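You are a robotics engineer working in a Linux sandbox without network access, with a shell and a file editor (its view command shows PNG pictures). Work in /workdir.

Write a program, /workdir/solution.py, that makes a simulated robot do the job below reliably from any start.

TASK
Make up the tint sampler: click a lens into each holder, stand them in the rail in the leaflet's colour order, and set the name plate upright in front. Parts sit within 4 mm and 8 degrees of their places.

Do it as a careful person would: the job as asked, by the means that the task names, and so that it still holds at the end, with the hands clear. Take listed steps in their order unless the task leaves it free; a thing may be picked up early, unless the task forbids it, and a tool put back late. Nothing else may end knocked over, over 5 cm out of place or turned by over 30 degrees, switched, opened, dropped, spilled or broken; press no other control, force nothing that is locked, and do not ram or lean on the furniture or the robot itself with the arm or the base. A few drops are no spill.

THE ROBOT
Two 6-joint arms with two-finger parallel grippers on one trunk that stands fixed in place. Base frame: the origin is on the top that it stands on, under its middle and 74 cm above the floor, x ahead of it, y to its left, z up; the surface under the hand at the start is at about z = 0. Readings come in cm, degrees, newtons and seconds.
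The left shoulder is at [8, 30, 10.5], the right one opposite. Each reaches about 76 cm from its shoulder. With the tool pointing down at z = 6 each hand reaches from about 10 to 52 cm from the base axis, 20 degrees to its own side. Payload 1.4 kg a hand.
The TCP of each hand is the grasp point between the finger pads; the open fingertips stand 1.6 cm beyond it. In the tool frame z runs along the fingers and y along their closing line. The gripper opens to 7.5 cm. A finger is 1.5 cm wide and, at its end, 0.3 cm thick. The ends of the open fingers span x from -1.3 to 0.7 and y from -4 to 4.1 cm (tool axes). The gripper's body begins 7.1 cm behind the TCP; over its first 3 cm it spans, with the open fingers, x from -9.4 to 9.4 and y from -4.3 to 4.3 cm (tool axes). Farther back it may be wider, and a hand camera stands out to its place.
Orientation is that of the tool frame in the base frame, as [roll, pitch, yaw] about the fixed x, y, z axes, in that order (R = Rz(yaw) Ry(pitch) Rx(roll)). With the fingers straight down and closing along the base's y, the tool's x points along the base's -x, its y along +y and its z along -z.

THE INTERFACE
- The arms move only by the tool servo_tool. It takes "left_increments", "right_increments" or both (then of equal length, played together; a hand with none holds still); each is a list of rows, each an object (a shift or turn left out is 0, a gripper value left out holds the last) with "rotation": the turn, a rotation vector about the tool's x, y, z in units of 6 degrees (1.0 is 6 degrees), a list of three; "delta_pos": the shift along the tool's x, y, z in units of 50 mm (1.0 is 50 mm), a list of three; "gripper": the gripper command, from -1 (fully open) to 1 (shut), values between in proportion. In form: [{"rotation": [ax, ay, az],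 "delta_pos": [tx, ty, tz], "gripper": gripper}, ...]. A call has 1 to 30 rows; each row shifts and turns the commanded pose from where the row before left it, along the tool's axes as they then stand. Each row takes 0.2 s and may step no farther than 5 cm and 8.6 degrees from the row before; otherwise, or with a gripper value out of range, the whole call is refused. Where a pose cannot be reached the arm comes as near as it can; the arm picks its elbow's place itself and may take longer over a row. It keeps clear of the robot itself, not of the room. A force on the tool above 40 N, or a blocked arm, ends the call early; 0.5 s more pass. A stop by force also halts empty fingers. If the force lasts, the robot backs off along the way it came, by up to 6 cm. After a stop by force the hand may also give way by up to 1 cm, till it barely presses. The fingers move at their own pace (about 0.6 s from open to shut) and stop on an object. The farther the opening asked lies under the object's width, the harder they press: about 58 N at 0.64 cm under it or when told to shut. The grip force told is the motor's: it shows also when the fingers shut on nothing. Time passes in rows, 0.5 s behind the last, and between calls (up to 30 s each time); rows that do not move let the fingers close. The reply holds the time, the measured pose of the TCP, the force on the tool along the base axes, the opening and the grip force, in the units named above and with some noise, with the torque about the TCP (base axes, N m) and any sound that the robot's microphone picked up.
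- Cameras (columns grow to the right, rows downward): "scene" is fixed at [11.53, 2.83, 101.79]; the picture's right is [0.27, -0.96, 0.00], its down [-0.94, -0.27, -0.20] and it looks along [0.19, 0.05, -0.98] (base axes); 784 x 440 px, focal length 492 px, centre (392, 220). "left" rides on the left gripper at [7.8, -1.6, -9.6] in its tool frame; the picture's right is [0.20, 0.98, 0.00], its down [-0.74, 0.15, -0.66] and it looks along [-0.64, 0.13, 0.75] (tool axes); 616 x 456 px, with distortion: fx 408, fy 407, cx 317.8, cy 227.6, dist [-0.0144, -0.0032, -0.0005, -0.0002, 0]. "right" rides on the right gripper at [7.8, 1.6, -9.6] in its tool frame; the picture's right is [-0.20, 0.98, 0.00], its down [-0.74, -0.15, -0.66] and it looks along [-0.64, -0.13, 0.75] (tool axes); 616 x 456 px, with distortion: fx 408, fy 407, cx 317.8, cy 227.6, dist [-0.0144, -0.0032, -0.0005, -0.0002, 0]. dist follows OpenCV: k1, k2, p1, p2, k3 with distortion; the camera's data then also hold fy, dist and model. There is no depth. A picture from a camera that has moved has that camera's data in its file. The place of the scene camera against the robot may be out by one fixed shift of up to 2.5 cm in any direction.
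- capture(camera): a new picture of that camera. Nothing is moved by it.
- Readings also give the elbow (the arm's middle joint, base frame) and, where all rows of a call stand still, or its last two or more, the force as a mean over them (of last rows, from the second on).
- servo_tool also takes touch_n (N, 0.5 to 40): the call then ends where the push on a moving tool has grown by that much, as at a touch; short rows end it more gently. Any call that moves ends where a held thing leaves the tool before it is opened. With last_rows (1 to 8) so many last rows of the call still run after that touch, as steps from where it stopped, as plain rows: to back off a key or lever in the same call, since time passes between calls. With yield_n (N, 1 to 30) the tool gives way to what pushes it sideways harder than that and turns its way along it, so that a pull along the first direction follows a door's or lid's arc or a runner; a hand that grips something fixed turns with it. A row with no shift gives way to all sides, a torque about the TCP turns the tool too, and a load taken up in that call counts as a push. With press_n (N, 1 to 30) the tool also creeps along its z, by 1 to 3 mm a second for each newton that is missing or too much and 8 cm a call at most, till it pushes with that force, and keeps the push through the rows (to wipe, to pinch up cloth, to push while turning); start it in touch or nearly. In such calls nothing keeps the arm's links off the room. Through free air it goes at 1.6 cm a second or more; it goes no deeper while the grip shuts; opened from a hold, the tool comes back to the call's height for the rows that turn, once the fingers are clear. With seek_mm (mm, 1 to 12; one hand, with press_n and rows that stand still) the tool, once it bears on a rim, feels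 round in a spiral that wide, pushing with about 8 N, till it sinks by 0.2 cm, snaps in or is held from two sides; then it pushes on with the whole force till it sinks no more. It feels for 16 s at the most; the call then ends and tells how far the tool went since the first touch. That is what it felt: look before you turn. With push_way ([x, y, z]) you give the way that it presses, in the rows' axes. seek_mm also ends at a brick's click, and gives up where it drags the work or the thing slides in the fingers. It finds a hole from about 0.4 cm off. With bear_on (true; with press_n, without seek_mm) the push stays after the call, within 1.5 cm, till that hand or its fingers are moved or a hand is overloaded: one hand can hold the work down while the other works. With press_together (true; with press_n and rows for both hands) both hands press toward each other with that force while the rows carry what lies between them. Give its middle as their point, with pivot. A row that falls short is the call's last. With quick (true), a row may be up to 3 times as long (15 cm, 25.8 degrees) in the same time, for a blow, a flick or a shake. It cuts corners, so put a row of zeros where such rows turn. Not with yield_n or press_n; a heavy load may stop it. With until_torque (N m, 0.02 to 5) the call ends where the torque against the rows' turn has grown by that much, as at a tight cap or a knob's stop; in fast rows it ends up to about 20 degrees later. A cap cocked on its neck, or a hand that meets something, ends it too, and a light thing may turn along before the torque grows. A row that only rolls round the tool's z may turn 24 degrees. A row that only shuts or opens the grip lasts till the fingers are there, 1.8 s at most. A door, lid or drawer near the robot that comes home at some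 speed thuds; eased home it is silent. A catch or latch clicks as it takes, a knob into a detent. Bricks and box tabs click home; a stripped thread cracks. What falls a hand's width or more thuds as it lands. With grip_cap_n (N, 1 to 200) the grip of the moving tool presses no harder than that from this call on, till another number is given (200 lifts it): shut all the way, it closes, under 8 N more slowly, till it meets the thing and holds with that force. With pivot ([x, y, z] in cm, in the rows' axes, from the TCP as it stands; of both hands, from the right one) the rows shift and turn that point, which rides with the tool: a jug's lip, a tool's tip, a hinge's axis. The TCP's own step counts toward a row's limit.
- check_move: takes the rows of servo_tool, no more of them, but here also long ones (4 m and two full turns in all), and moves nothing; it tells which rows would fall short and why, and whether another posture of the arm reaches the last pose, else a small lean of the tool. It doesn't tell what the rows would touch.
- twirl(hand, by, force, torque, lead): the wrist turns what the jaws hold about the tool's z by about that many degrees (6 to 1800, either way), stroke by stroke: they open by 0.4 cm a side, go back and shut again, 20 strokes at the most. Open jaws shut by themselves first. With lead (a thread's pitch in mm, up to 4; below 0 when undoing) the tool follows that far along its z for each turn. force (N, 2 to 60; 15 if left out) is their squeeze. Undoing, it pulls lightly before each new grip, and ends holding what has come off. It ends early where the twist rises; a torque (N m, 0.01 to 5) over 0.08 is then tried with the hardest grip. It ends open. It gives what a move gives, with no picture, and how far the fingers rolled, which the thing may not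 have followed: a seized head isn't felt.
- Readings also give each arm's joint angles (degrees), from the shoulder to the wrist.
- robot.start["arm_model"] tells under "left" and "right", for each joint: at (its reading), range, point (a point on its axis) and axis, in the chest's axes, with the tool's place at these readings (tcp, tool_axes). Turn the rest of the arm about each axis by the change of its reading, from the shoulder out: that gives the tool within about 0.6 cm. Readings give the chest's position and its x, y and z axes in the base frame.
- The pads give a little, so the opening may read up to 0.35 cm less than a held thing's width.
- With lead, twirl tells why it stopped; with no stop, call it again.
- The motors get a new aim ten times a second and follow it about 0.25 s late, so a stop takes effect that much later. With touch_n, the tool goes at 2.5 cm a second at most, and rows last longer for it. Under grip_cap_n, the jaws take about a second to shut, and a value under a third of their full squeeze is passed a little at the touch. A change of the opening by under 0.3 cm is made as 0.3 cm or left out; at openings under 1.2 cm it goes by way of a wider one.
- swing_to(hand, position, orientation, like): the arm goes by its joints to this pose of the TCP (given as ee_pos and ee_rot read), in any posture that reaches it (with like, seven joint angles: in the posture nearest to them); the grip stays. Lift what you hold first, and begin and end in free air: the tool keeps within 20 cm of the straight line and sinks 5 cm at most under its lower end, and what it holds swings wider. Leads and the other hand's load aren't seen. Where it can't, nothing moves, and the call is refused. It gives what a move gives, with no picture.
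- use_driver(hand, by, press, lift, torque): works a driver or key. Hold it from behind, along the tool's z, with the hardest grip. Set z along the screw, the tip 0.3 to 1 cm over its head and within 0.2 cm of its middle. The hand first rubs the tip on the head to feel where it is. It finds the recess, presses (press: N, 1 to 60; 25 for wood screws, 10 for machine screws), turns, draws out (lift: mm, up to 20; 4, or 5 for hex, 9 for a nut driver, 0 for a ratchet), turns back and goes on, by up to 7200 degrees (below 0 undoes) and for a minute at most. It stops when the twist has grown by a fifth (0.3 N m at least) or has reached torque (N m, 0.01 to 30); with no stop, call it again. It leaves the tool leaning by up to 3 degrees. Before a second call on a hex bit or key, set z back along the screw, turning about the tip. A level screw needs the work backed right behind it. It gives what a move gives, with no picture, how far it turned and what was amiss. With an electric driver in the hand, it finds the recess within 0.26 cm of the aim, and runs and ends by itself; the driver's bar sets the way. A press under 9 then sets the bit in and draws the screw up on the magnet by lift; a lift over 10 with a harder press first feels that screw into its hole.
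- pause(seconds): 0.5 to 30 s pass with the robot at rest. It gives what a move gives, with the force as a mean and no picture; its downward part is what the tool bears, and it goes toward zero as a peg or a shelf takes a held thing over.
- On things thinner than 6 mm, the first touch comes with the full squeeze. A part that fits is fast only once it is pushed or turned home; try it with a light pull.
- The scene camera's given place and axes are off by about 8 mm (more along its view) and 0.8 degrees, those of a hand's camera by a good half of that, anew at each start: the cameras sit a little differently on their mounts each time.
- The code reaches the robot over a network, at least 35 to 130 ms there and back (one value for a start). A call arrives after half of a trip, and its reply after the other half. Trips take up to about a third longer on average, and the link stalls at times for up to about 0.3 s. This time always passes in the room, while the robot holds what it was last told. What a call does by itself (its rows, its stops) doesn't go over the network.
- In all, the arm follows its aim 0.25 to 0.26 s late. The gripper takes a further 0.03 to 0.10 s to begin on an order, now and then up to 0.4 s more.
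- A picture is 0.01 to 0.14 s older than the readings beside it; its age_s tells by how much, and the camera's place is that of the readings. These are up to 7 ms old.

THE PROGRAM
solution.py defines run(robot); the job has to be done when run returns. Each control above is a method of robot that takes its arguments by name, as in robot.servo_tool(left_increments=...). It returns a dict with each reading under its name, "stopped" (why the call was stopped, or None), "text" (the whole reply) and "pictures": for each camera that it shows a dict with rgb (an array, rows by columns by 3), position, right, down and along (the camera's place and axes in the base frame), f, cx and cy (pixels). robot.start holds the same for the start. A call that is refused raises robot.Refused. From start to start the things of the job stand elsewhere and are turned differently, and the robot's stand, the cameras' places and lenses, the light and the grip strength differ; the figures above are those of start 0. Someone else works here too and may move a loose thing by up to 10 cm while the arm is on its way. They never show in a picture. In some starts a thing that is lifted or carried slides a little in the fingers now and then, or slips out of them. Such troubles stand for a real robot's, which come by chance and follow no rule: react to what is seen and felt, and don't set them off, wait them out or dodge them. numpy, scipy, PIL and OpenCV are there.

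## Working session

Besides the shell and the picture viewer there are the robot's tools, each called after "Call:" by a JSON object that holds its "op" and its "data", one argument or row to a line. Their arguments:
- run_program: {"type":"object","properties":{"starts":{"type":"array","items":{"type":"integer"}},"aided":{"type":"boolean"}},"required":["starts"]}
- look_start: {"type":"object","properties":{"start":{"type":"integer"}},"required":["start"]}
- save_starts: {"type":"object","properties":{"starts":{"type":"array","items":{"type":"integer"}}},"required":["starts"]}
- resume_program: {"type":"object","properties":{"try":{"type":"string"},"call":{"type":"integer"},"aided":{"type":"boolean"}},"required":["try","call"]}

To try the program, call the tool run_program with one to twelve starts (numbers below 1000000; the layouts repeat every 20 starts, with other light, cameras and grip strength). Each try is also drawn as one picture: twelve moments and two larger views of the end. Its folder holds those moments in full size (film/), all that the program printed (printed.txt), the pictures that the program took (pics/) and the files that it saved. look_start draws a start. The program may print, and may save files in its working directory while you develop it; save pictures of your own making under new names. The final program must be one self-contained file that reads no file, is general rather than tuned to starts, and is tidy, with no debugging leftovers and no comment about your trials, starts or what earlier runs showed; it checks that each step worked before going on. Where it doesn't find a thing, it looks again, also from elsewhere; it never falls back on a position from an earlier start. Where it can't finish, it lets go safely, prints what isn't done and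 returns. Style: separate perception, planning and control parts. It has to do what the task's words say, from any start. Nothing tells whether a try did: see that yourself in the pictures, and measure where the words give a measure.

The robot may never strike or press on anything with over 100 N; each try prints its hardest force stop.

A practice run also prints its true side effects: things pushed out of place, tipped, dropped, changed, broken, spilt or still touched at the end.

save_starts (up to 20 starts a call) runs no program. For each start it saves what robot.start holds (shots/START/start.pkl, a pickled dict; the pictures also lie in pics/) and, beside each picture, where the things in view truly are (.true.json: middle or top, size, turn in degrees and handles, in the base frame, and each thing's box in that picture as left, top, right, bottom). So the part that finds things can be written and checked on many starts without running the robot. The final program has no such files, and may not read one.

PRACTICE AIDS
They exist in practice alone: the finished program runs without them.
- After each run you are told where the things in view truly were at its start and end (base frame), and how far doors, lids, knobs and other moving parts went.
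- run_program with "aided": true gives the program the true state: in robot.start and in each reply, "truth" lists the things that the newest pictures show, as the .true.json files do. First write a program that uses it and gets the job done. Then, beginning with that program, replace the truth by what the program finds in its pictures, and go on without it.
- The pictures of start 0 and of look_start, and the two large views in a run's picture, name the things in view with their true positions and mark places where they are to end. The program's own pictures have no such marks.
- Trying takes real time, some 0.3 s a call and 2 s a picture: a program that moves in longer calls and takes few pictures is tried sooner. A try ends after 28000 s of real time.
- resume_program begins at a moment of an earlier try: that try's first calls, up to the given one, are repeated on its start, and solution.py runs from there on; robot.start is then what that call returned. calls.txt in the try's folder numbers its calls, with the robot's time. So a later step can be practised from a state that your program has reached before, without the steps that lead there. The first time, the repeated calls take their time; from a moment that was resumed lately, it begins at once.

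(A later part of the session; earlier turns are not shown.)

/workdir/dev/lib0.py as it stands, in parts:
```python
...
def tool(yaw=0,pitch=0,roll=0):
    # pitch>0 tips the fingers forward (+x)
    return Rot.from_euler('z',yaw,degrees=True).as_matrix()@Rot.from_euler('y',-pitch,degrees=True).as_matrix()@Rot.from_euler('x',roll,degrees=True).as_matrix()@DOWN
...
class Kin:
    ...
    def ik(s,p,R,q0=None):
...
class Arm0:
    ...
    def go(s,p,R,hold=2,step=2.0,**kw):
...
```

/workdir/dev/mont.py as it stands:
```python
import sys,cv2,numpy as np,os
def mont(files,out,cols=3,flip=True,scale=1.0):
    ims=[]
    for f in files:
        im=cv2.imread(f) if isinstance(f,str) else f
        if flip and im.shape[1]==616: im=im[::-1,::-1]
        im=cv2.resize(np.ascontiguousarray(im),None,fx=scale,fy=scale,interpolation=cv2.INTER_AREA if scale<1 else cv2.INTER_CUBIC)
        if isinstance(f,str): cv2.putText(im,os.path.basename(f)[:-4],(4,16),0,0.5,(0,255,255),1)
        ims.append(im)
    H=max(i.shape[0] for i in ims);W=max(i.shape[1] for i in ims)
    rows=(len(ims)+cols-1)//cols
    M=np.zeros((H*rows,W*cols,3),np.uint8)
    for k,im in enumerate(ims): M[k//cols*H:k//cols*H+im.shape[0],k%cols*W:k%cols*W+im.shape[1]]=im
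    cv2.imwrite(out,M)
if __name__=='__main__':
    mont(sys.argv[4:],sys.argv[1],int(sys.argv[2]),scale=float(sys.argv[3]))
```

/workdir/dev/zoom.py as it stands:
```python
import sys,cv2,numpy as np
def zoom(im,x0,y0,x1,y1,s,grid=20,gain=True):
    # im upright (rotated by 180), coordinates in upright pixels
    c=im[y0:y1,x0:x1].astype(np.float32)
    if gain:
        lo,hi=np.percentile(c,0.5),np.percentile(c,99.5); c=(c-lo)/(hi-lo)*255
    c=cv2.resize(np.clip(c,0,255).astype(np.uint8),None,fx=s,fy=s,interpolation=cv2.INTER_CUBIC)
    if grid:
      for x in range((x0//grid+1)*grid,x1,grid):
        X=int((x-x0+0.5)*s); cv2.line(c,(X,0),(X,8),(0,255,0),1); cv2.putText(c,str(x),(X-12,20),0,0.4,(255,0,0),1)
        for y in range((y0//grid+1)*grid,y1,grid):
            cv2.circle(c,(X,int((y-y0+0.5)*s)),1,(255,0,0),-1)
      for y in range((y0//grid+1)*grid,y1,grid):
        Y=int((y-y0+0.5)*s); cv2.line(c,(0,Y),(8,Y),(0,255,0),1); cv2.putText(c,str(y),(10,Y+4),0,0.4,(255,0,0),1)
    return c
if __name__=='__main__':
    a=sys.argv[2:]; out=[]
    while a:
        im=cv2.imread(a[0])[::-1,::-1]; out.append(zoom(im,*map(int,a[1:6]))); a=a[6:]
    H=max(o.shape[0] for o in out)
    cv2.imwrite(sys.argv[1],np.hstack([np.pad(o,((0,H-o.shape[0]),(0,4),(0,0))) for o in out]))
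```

View /workdir/dev/z.png

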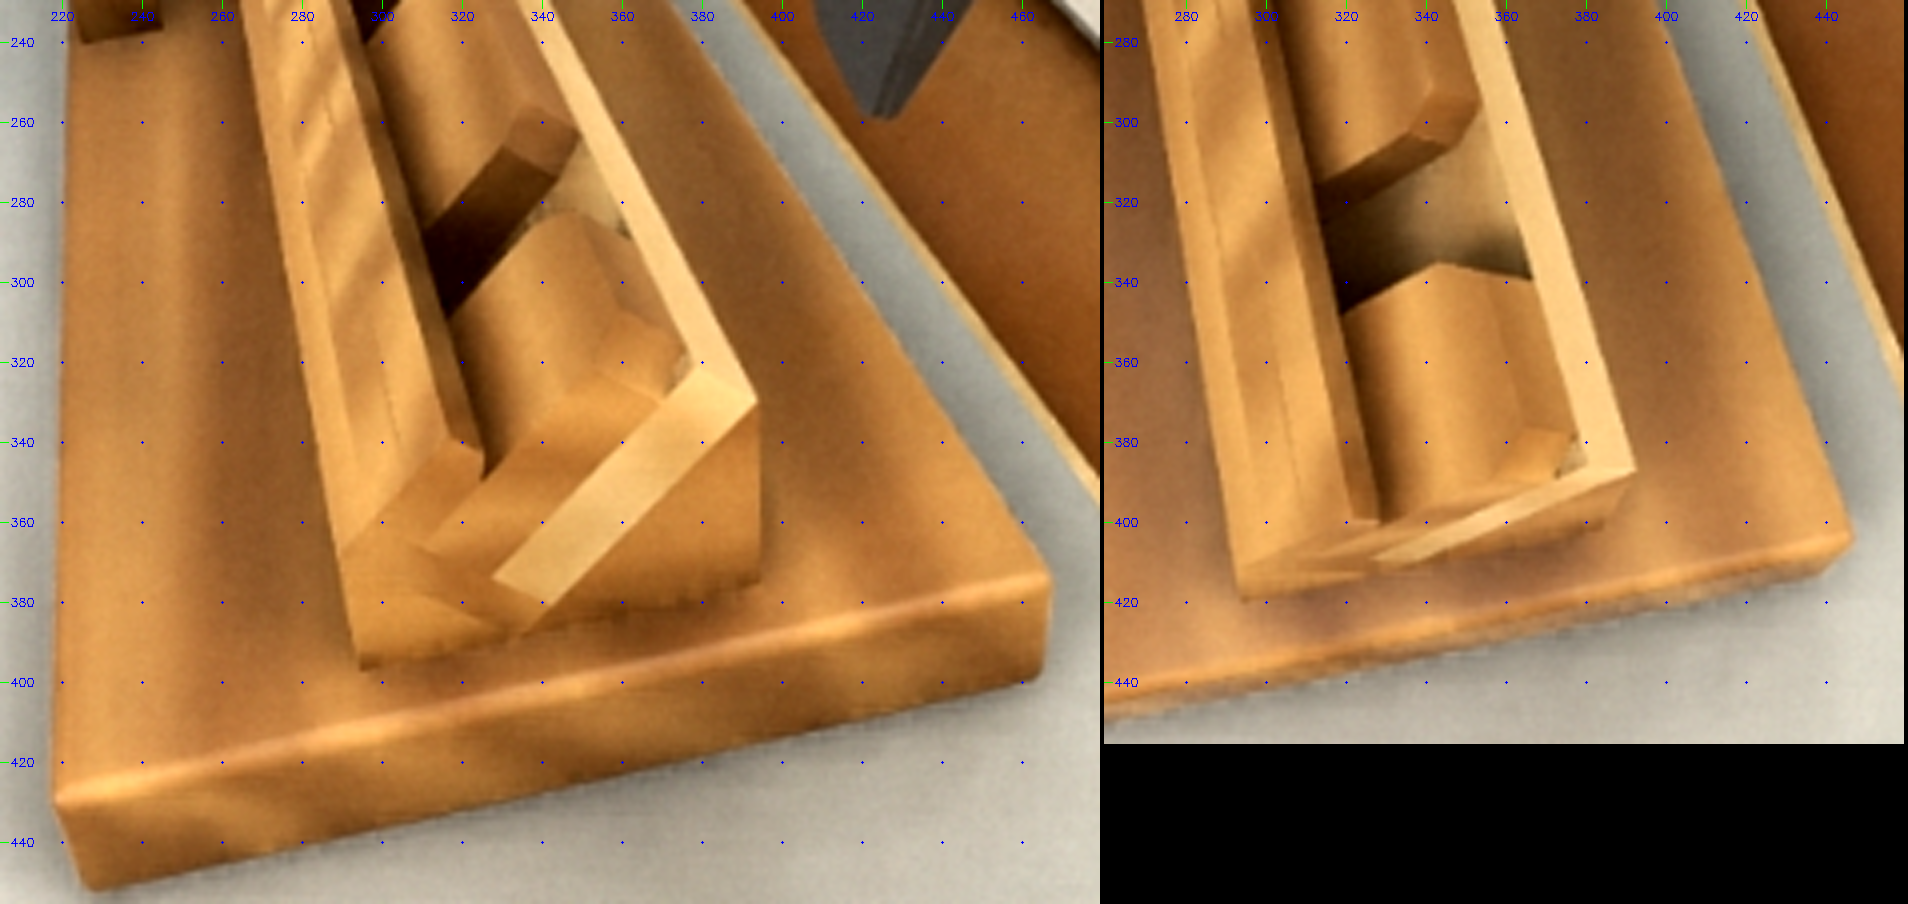

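```bash
cd /workdir; cat > dev/cam0.py <<'E'
import numpy as np,json,cv2
from scipy.spatial.transform import Rotation as Rot
from scipy.optimize import least_squares
class Cam:
    """upright camera (picture turned by 180 deg)"""
    def __init__(s,path):
        d=json.load(open(path[:-4]+'.json')); s.im=np.ascontiguousarray(cv2.imread(path)[::-1,::-1])
        H,W=s.im.shape[:2]
        s.fx=d['f'];s.fy=d['fy'];s.cx=W-1-d['cx'];s.cy=H-1-d['cy'];s.k=np.array(d['dist'])*[1,1,-1,-1,1]
        s.R=Rot.from_matrix(np.array([-np.array(d['right']),-np.array(d['down']),d['along']]).T).as_matrix(); s.p=np.array(d['position'])
    def proj(s,X,d=np.zeros(6)):
        R=Rot.from_rotvec(d[3:],degrees=True).as_matrix()@s.R
        c=(np.atleast_2d(X)-s.p-d[:3])@R
        x=c[:,0]/c[:,2];y=c[:,1]/c[:,2];r=x*x+y*y;k=s.k
        g=1+k[0]*r+k[1]*r*r
        return np.c_[s.fx*(x*g+2*k[2]*x*y+k[3]*(r+2*x*x))+s.cx,s.fy*(y*g+k[2]*(r+2*y*y)+2*k[3]*x*y)+s.cy]
E
cat > dev/ba1.py <<'E'
from cam0 import *
P='../runs/005_start9/pics/'
O=np.array([38.5,-13,0])
obs={'014':dict(fb=(226,453),ft=(217,429),bt=(467.5,372.5),bb=(465,398.5),A=(295,397),B=(289,368),C=(316,338.5),D=(325,342.5),E=(326,348),F=(309,366),G=(327,373.5),H=(340,381),I=(379,320.5),J=(393.5,329.5),K=(394,376),L=(353,323),M=(371,330),N=(360,307),O=(376,317),tf=(337.5,255),tb=(349,263),cf=(331,265.5),cb=(344,274),flt=(225,135),blt=(301,124)),
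'012':dict(bt=(446,403),bb=(439.5,412.5),A=(294,420),B=(293,411),C=(320.5,398.5),D=(328,399),I=(381,385),J=(392.5,386.5),K=(384,401),G=(327,409),L=(357,390),M=(373,389),N=(364.5,376),O=(377,377),tf=(341,289.5),tb=(353,293),cf=(336,302),cb=(347,307),ft=(226,452)),
'019':dict(fb=(279,423),ft=(277,408),bt=(384,255),bb=(382,272),A=(306,342),J=(351,250)),
'026':dict(fb=(443,419),ft=(442,380),A=(385,334),B=(384,293)),
'023':dict(fb=(391,373),ft=(392,347),A=(355,300),B=(356,270)),
}
cams={k:Cam(P+k+'_right.png') for k in obs}
sec='ABCDEFGHIJKLM'; free=['N','O','tf','tb','cf','cb']
def pts(v):
    zb,ye=v[:2]; d=dict(fb=(-5,-21,.9),ft=(-5,-21,zb),bt=(5,-21,zb),bb=(5,-21,.9),flt=(-5,21,zb),blt=(5,21,zb))
    for i,n in enumerate(sec): d[n]=(v[2+2*i],-ye,v[3+2*i] if n not in 'AK' else zb)
    o=2+2*len(sec)
    for i,n in enumerate(free): d[n]=tuple(v[o+3*i:o+3*i+3])
    return d
n0=2+2*len(sec)+3*len(free)
def res(v):
    d=pts(v); r=[]
    for j,k in enumerate(obs):
        dd=v[n0+6*j:n0+6*j+6]
        r+=list((cams[k].proj(np.array([d[n] for n in obs[k]])+O,dd)-np.array(list(obs[k].values()))).ravel())
        r+=list(dd/[1,1,1,3,3,3]*0.5)
    return np.array(r)
v=np.r_[2.4,20,np.tile([0,4],len(sec)),np.tile([1,-17,5],len(free)),np.zeros(6*len(obs))]
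s=least_squares(res,v,loss='soft_l1')
print(np.sqrt(np.mean(s.fun**2)))
for n,p in pts(s.x).items(): print(n,np.round(p,2))
print(s.x[n0:].reshape(-1,6).round(2))
E
cd dev; python3 ba1.py
```

```text
0.406665733206577
fb [ -5.  -21.    0.9]
ft [ -5.  -21.    2.4]
bt [  5.  -21.    2.4]
bb [  5.  -21.    0.9]
flt [-5.  21.   2.4]
blt [ 5.  21.   2.4]
A [ -1.86 -20.34   2.4 ]
B [ -1.87 -20.34   4.1 ]
C [ -0.7  -20.34   5.27]
D [ -0.4  -20.34   4.97]
E [ -0.38 -20.34   4.69]
F [ -1.12 -20.34   3.95]
G [ -0.45 -20.34   3.33]
H [ -0.   -20.34   2.76]
I [  1.7  -20.34   5.49]
J [  2.25 -20.34   4.88]
K [  2.23 -20.34   2.4 ]
L [  0.72 -20.34   5.62]
M [  1.4  -20.34   5.11]
N [  1.09 -20.02   6.03]
O [  1.68 -19.98   5.35]
tf [  1.15 -16.18   5.91]
tb [  1.69 -16.19   5.37]
cf [  0.77 -16.64   5.74]
cb [  1.29 -16.73   5.22]
[[ 0.61  0.63  0.15 -2.8   4.07  2.49]
 [ 0.75  0.54  0.43 -3.82  3.35  1.47]
 [ 0.07  0.41  0.07 -2.39  2.94  0.82]
 [ 0.4  -0.07  0.12 -0.92  5.15  0.21]
 [ 0.21 -0.67 -0.05 -1.09  3.73  2.5 ]]
```

```bash
cd /workdir; P=runs/005_start9/pics; python3 - <<'E'
import cv2,numpy as np,sys
sys.path.insert(0,'dev')
from zoom import zoom
P='runs/005_start9/pics/'
L=lambda n: cv2.imread(P+n)[::-1,::-1]
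g=lambda im:(255*(im/255.)**0.55).astype(np.uint8)
a=zoom(g(L('033_right.png')),195,205,355,345,5)
b=zoom(L('026_right.png'),425,240,545,325,4)
c=zoom(L('037_right.png'),350,240,470,325,4)
d=zoom(L('007_right.png'),170,130,250,215,4)
e=zoom(g(L('033_right.png')),530,370,616,455,4)
right=np.vstack([np.hstack([b,d,np.zeros((340,24,3),np.uint8)]),np.hstack([c,e])])
cv2.imwrite('dev/z.png',np.hstack([a,np.pad(right,((0,20),(4,0),(0,0)))]))
E
python3 dev/mont.py dev/m2.png 3 0.8 $(ls runs/005_start9/pics/*left.png | grep -v 000_ | tail -n 6)
```

```text
(no output)
```

View /workdir/dev/z.png

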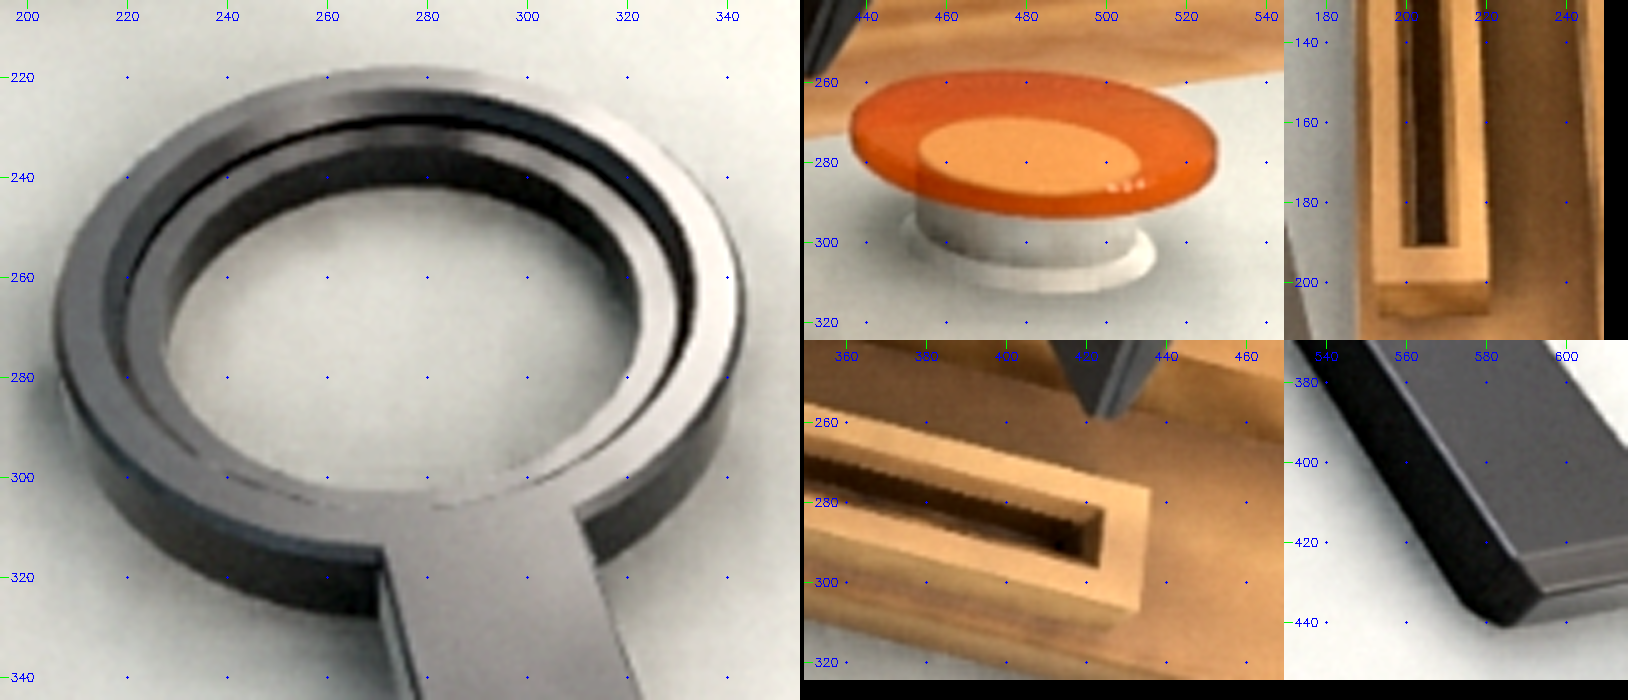

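View /workdir/dev/m2.png

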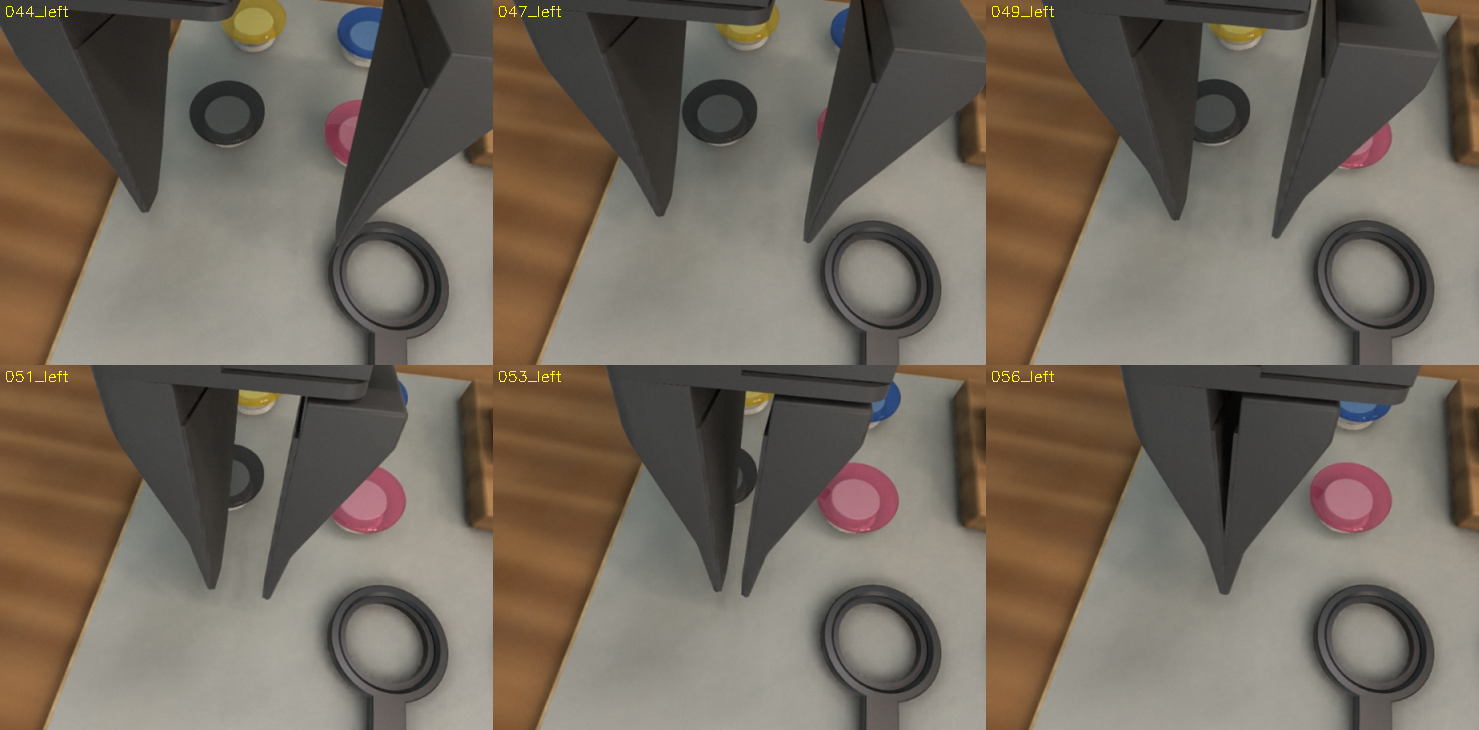

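```bash
cd /workdir
cat dev/lib0.py > solution.py; cat >> solution.py <<'E'
def run(robot):
    log=[]; rng=np.random.default_rng(1)
    st=[t for t in robot.start['truth'] if 'stand' in t['name']][0]['centre']
    cx,c=st[0]-7.5,st[1]
    for h,sg in (('right',-1),('left',1)):
        a=Arm0(robot,h); home=(a.p.copy(),a.R.copy())
        def look(p,R,pic=True):
            p=np.array(p,float)
            cam=p+R@[7.8,0,-9.6]
            if np.hypot(cam[0]-6,cam[1]-30*sg)<10 or a.k.ik(p,R)[1]<4: return False
            a.go(p,R)
            r=a.r
            extra=[k for k in r if 'reach' in k]
            if extra: print(extra,r[extra[0]])
            if pic: r=robot.capture(camera=h)
            r=dict(r); r['cmd']=(p,R); r['hand']=h; log.append(r)
            return True
        n=0
        while n<22:
            pitch=rng.uniform(-20,35)
            p=np.array([cx+rng.uniform(-12,6),c+sg*rng.uniform(-8,35),rng.uniform(9,13)])
            yaw=np.degrees(np.arctan2(p[1]-30*sg,p[0]-6))*rng.uniform(0,1)+rng.uniform(-15,15)
            if n%5==4: yaw=-sg*rng.uniform(60,90)
            n+=look(p,tool(yaw,pitch))
        p=np.array([cx-5,c+sg*17,9.]); R=tool(0,0)
        look(p,R)
        for d in ([0,0,-1],[0,0,-1],[0,0,-1],[0,0,1],[0,0,1],[0,1,0],[0,1,0],[0,-1,0],[0,-1,0],[1,0,0],[1,0,0],[-1,0,0],[-1,0,0]):
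            p=p+d; look(p,R)
        look([cx-3,c+sg*12,7.],tool(0,-12))
        for g in [-0.5,0,0.5,1,-1]:
            robot.servo_tool(**{h+'_increments':[{'gripper':g},{},{}]})
            r=robot.capture(camera=h); r['hand']=h; r['cmd']=(a.p,a.R); log.append(r)
        a.go(*home)
    pickle.dump((robot.start,log),open('log.pkl','wb'))
E
```

```text
(no output)
```

Call:
{"op": "run_program", "data": {
  "starts": [13,15],
  "aided": true
}}

```text
start 13: the program ran to its end; ended at 194 s after 170 calls; force stops 0; side effects: none; picture: runs/006_start13/film.png
truly, at the start (base frame, cm): black lens holder middle [28.7, 22.1, 1.3], turned -87.0 degrees; black lens holder middle [28.7, 14.0, 1.3], turned -94.0 degrees; black lens holder middle [28.7, 5.3, 1.3], turned -88.0 degrees; black lens holder middle [28.7, -3.0, 1.3], turned -90.0 degrees; black lens holder middle [28.7, -11.3, 1.3], turned -93.0 degrees; black lens holder middle [28.7, -20.0, 1.3], turned -86.0 degrees; black lens holder middle [28.7, -28.1, 1.3], turned -92.0 degrees; cream name plate middle [28.5, -37.5, 2.6], turned 0.0 degrees; yellow lens middle [46.0, 31.5, 2.3], turned -90.0 degrees; orange lens middle [46.0, -30.0, 2.3], turned -90.0 degrees; pink lens middle [38.5, 24.0, 2.3], turned -90.0 degrees; purple lens middle [38.5, -37.5, 2.3], turned -90.0 degrees; blue lens middle [46.0, 24.0, 2.3], turned -90.0 degrees; green lens middle [38.5, -30.0, 2.3], turned -90.0 degrees; grey lens middle [38.5, 31.5, 2.3], turned -90.0 degrees; oak sample stand middle [43.5, -3.0, 3.5], turned -90.0 degrees
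truly, at the end (base frame, cm): black lens holder middle [28.7, 22.1, 1.3], turned -87.0 degrees; black lens holder middle [28.7, 14.0, 1.3], turned -94.0 degrees; black lens holder middle [28.7, 5.3, 1.3], turned -88.0 degrees; black lens holder middle [28.7, -3.0, 1.3], turned -90.0 degrees; black lens holder middle [28.7, -11.3, 1.3], turned -93.0 degrees; black lens holder middle [28.7, -20.0, 1.3], turned -86.0 degrees; black lens holder middle [28.7, -28.1, 1.3], turned -92.0 degrees; cream name plate middle [28.5, -37.5, 2.6], turned 0.0 degrees; yellow lens middle [46.0, 31.5, 2.3], turned -90.0 degrees; orange lens middle [46.0, -30.0, 2.3], turned -90.0 degrees; pink lens middle [38.5, 24.0, 2.3], turned -90.0 degrees; purple lens middle [38.5, -37.5, 2.3], turned -90.0 degrees; blue lens middle [46.0, 24.0, 2.3], turned -90.0 degrees; green lens middle [38.5, -30.0, 2.3], turned -90.0 degrees; grey lens middle [38.5, 31.5, 2.3], turned -90.0 degrees; oak sample stand middle [43.5, -3.0, 3.5], turned -90.0 degrees
7.9, -21.3] F [-3.6, 1.9, -1.3] None 156.7
left [27.67033284  4.19408346 11.17325365] err [ 0.41 -0.56 -0.29] [-0.2  0.3 -0.6] q [50.2, 9.7, 0.0, 97.1, 56.8, 94.6, 16.3] F [2.9, -0.7, 0.8] None 159.1
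left [36.44331724 24.82050835 10.42984299] err [-0.07 -0.03 -0.13] [0.3 0.7 0.6] q [12.0, -11.2, 0.0, 122.7, 36.9, 97.1, 10.7] F [1.9, -2.1, 0.7] None 162.6
left [31. 14.  9.] err [-0.23  0.54 -0.11] [ 0.4 -0.7 -0.3] q [28.3, 12.7, 0.0, 98.5, 68.4, 90.7, 28.0] F [-2.7, 2.0, -1.8] None 165.1
left [31. 14.  8.] err [0.14 0.27 0.63] [ 0.1 -1.4 -0.2] q [28.4, 13.1, 0.0, 98.5, 67.2, 90.7, 28.2] F [0.6, 1.4, -0.1] None 166.4
left [31. 14.  7.] err [0.31 0.18 0.72] [-0.  -1.5 -0.2] q [28.4, 13.8, 0.0, 99.8, 65.2, 90.7, 28.2] F [0.7, 0.8, 0.6] None 167.7
left [31. 14.  6.] err [0.31 0.14 0.75] [ 0.1 -1.4 -0.2] q [28.4, 14.3, 0.0, 101.4, 63.1, 90.7, 28.2] F [0.8, 0.4, 1.4] None 168.9
left [31. 14.  7.] err [ 0.01  0.34 -0.17] [ 0.5 -0.6 -0.2] q [28.4, 14.2, 0.0, 101.4, 64.1, 90.7, 28.2] F [-1.4, 1.0, -1.9] None 170.2
left [31. 14.  8.] err [-0.15  0.41 -0.46] [ 0.8 -0.  -0.2] q [28.4, 14.2, 0.0, 99.9, 66.2, 90.7, 28.2] F [-1.7, 1.5, -0.4] None 171.5
left [31. 15.  8.] err [ 0.1  -0.13 -0.42] [0.8 0.  0.4] q [27.5, 14.2, 0.0, 99.9, 66.3, 90.7, 27.8] F [1.1, -0.1, 0.6] None 172.8
left [31. 16.  8.] err [ 0.22 -0.25 -0.35] [0.7 0.  0.4] q [26.0, 13.5, 0.0, 100.6, 66.3, 90.7, 26.4] F [2.0, -0.5, 0.5] None 174.0
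left [31. 15.  8.] err [-0.04  0.37 -0.36] [ 0.7 -0.  -0.2] q [26.8, 13.5, 0.0, 100.6, 66.3, 90.6, 26.6] F [0.5, 0.3, -0.7] None 175.3
left [31. 14.  8.] err [-0.21  0.3  -0.15] [ 0.4 -0.5 -0.3] q [28.6, 13.6, 0.0, 99.9, 66.2, 90.6, 28.3] F [-1.0, 2.1, -0.8] None 176.6
left [32. 14.  8.] err [-0.38  0.12  0.03] [ 0.3 -0.7  0. ] q [28.2, 15.0, 0.0, 97.6, 66.9, 90.6, 28.2] F [-3.9, 0.8, -1.5] None 177.8
left [33. 14.  8.] err [-0.36  0.03  0.  ] [ 0.3 -0.8  0.4] q [27.5, 16.9, 0.0, 95.2, 67.3, 90.6, 27.8] F [-2.9, 2.0, -1.4] None 179.1
left [32. 14.  8.] err [ 0.3   0.05 -0.19] [ 0.5 -0.3  0.1] q [27.8, 16.8, 0.0, 95.8, 67.3, 90.6, 27.9] F [3.2, -0.7, 0.9] None 180.4
left [31. 14.  8.] err [ 0.15  0.22 -0.34] [ 1.   0.5 -0.3] q [28.4, 15.5, 0.0, 98.1, 67.3, 90.6, 28.2] F [2.1, -1.6, 0.9] None 181.7
left [33.  9.  7.] err [-0.03  0.49  0.21] [ 0.1 -1.2 -0.3] q [30.8, 32.6, 0.0, 77.4, 79.4, 84.6, 30.1] F [-3.2, 1.9, -0.7] None 183.3
left [39.72 29.46 11.9 ] err [-0.38 -0.35 -0.97] [-0.2  1.9  0.8] q [0.8, 25.7, 0.0, 77.0, 79.5, 89.2, 2.0] F [0.7, -0.1, -1.0] None 194.3

start 15: the program ran to its end; ended at 195 s after 170 calls; force stops 0; side effects: none; picture: runs/006_start15/film.png
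truly, at the start (base frame, cm): black lens holder middle [23.7, 22.1, 1.3], turned -87.0 degrees; black lens holder middle [23.7, 14.0, 1.3], turned -94.0 degrees; black lens holder middle [23.7, 5.3, 1.3], turned -88.0 degrees; black lens holder middle [23.7, -3.0, 1.3], turned -90.0 degrees; black lens holder middle [23.7, -11.3, 1.3], turned -93.0 degrees; black lens holder middle [23.7, -20.0, 1.3], turned -86.0 degrees; black lens holder middle [23.7, -28.1, 1.3], turned -92.0 degrees; cream name plate middle [23.5, -37.5, 2.6], turned 0.0 degrees; yellow lens middle [41.0, 31.5, 2.3], turned -90.0 degrees; orange lens middle [41.0, -30.0, 2.3], turned -90.0 degrees; pink lens middle [33.5, 24.0, 2.3], turned -90.0 degrees; purple lens middle [33.5, -37.5, 2.3], turned -90.0 degrees; blue lens middle [41.0, 24.0, 2.3], turned -90.0 degrees; green lens middle [33.5, -30.0, 2.3], turned -90.0 degrees; grey lens middle [33.5, 31.5, 2.3], turned -90.0 degrees; oak sample stand middle [38.5, -3.0, 3.5], turned -90.0 degrees
truly, at the end (base frame, cm): black lens holder middle [23.7, 22.1, 1.3], turned -87.0 degrees; black lens holder middle [23.7, 14.0, 1.3], turned -94.0 degrees; black lens holder middle [23.7, 5.3, 1.3], turned -88.0 degrees; black lens holder middle [23.7, -3.0, 1.3], turned -90.0 degrees; black lens holder middle [23.7, -11.3, 1.3], turned -93.0 degrees; black lens holder middle [23.7, -20.0, 1.3], turned -86.0 degrees; black lens holder middle [23.7, -28.1, 1.3], turned -92.0 degrees; cream name plate middle [23.5, -37.5, 2.6], turned 0.0 degrees; yellow lens middle [41.0, 31.5, 2.3], turned -90.0 degrees; orange lens middle [41.0, -30.0, 2.3], turned -90.0 degrees; pink lens middle [33.5, 24.0, 2.3], turned -90.0 degrees; purple lens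 middle [33.5, -37.5, 2.3], turned -90.0 degrees; blue lens middle [41.0, 24.0, 2.3], turned -90.0 degrees; green lens middle [33.5, -30.0, 2.3], turned -90.0 degrees; grey lens middle [33.5, 31.5, 2.3], turned -90.0 degrees; oak sample stand middle [38.5, -3.0, 3.5], turned -90.0 degrees
5.9, -47.7] F [-3.8, 0.4, -1.1] None 157.1
left [26.2205949   4.09402609 12.89653772] err [-0.16  0.1   0.03] [-0.9 -0.  -0.3] q [50.0, 11.7, 0.0, 89.7, 70.9, 96.3, 44.0] F [-1.6, 2.8, -1.4] None 160.7
left [23.69304499  5.83037504 11.1333047 ] err [ 0.42  0.04 -0.19] [1.  0.2 1.1] q [51.1, 8.8, 0.0, 97.6, 67.8, 95.4, 36.8] F [2.3, -2.3, 0.4] None 162.2
left [26. 14.  9.] err [ 0.37 -0.11 -0.2 ] [0.7 0.  0.3] q [33.4, 6.0, 0.0, 106.7, 67.6, 90.6, 33.8] F [1.7, -1.8, 1.3] None 164.4
left [26. 14.  8.] err [ 0.02  0.05 -0.09] [1.  0.4 0.3] q [33.4, 6.0, 0.0, 108.8, 66.0, 90.6, 33.7] F [1.1, -1.6, 0.8] None 165.7
left [26. 14.  7.] err [ 0.15 -0.04  0.25] [ 0.6 -0.1  0.3] q [33.4, 6.1, 0.0, 110.2, 63.9, 90.6, 33.7] F [0.3, -0.9, 0.8] None 167.1
left [26. 14.  6.] err [ 0.22 -0.07  0.42] [ 0.3 -0.6  0.3] q [33.4, 6.1, 0.0, 112.0, 61.5, 90.6, 33.7] F [0.7, -0.6, 0.7] None 168.4
left [26. 14.  7.] err [-0.13  0.15 -0.51] [0.8 0.2 0.3] q [33.4, 6.1, 0.0, 112.0, 62.5, 90.5, 33.7] F [-1.7, 0.7, -1.3] None 169.7
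left [26. 14.  8.] err [-0.09  0.18 -0.69] [1.  0.5 0.3] q [33.4, 6.1, 0.0, 110.2, 64.7, 90.5, 33.7] F [-1.7, 0.4, -1.6] None 171.1
left [26. 15.  8.] err [ 0.32 -0.17 -0.55] [0.8 0.3 0.3] q [31.8, 5.7, 0.0, 110.3, 64.7, 90.5, 32.0] F [1.1, -1.3, -0.4] None 172.4
left [26. 16.  8.] err [ 0.46 -0.28 -0.3 ] [ 0.5 -0.2  0.4] q [30.1, 4.3, 0.0, 111.1, 64.6, 90.5, 30.5] F [1.4, -1.7, 0.5] None 173.8
left [26. 15.  8.] err [ 0.16  0.23 -0.29] [ 0.4 -0.2 -0.1] q [31.3, 4.3, 0.0, 111.1, 64.7, 90.5, 31.2] F [-0.1, 1.0, -0.3] None 175.1
left [26. 14.  8.] err [-0.1   0.31 -0.18] [ 0.2 -0.5  0. ] q [33.1, 4.5, 0.0, 110.5, 64.7, 90.5, 33.1] F [-0.4, 1.4, -0.9] None 176.5
left [27. 14.  8.] err [-0.18  0.06 -0.15] [ 0.2 -0.6  0.2] q [32.6, 6.3, 0.0, 108.5, 64.8, 90.5, 32.8] F [-1.9, 1.8, -1.9] None 177.8
left [28. 14.  8.] err [-0.21 -0.02 -0.03] [ 0.1 -0.7  0.3] q [31.7, 8.0, 0.0, 106.3, 65.2, 90.5, 31.9] F [-3.5, 0.2, -0.9] None 179.3
left [27. 14.  8.] err [ 0.67 -0.12 -0.03] [ 0.1 -0.7  0. ] q [32.0, 7.9, 0.0, 106.4, 65.2, 90.5, 32.0] F [2.1, -0.8, 0.3] None 180.6
left [26. 14.  8.] err [ 0.53  0.03 -0.16] [ 0.4 -0.3 -0.1] q [32.9, 6.2, 0.0, 108.7, 65.1, 90.5, 32.8] F [2.4, -0.2, -0.2] None 181.9
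left [28.  9.  7.] err [ 0.19  0.41 -0.03] [ 0.3 -1.  -0.4] q [34.9, 23.7, 0.0, 91.2, 74.2, 84.1, 34.1] F [-2.5, 1.3, -1.0] None 183.7
left [39.75 29.35 11.76] err [-0.12 -0.33  0.31] [-0.5 -0.6  0.2] q [0.9, 23.8, 0.0, 76.6, 79.1, 88.7, 1.2] F [-3.0, -0.1, -1.4] None 195.4
```

```bash
cd /workdir; ls runs; grep -c reach runs/*start1[35]/printed.txt
```

```text
002_start1
003_start0
004_start0
005_start9
006_start13
006_start15
runs/006_start13/printed.txt:0
runs/006_start15/printed.txt:0
```

```bash
cd /workdir; cat > dev/f1.py <<'E'
import pickle,numpy as np,cv2
from zoom import zoom
st,log=pickle.load(open('../runs/006_start15/log.pkl','rb'))
L=[r for r in log if r['hand']=='right']
ims=[r['pictures']['right']['rgb'][::-1,::-1,::-1] for r in L]
m=np.mean(ims[:22],0); g=lambda im:(255*(im/255.)**0.6).astype(np.uint8)
print([r['right_finger_gap'] for r in L[-6:]])
a=zoom(g(m),0,0,616,330,2,grid=40); b=zoom(g(ims[-2]),140,0,460,330,2,grid=40)
c=zoom(g(m),130,230,210,320,5,grid=10); d=zoom(g(m),380,190,460,280,5,grid=10); e=zoom(g(ims[-2]),270,215,350,305,5,grid=10)
top=np.hstack([a,b]); bot=np.hstack([c,d,e])
cv2.imwrite('z.png',np.vstack([top,np.pad(bot,((0,0),(0,top.shape[1]-bot.shape[1]),(0,0)))]))
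E
cd dev; python3 f1.py
```

```text
Traceback (most recent call last):
  File "/workdir/dev/f1.py", line 7, in <module>
    print([r['right_finger_gap'] for r in L[-6:]])
           ~^^^^^^^^^^^^^^^^^^^^
KeyError: 'right_finger_gap'
```

View /workdir/dev/z.png

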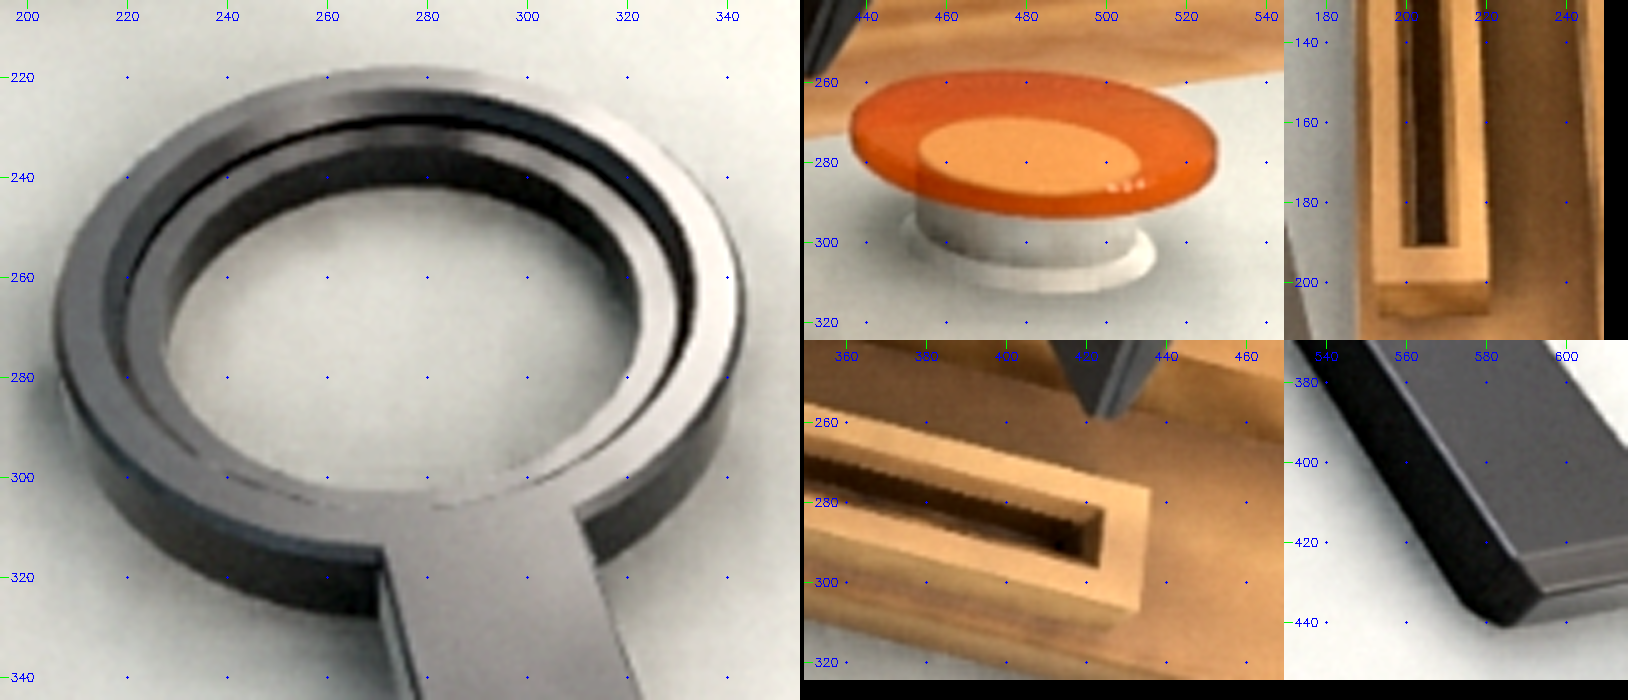

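```bash
cd /workdir/dev; python3 - <<'E'
import pickle
st,log=pickle.load(open('../runs/006_start15/log.pkl','rb'))
r=log[3]; print(list(r), r['text'], {k:v for k,v in r['pictures']['right'].items() if k!='rgb'})
E
sed -i "/finger_gap/d" f1.py; python3 f1.py
```

```text
['stopped', 'text', 'taken', 'truth', 'pictures', 'cmd', 'hand'] taken {'position': array([ 17.66, -27.47,  20.9 ]), 'right': array([-0.1162,  0.993 , -0.0246]), 'down': array([0.8372, 0.1113, 0.5355]), 'along': array([ 0.5344,  0.0416, -0.8442]), 'f': 408.0, 'cx': 317.8, 'cy': 227.6, 'fy': 407.0, 'dist': array([-0.0144, -0.0032, -0.0005, -0.0002,  0.    ]), 'model': 'radial', 'age_s': 0.03}
```

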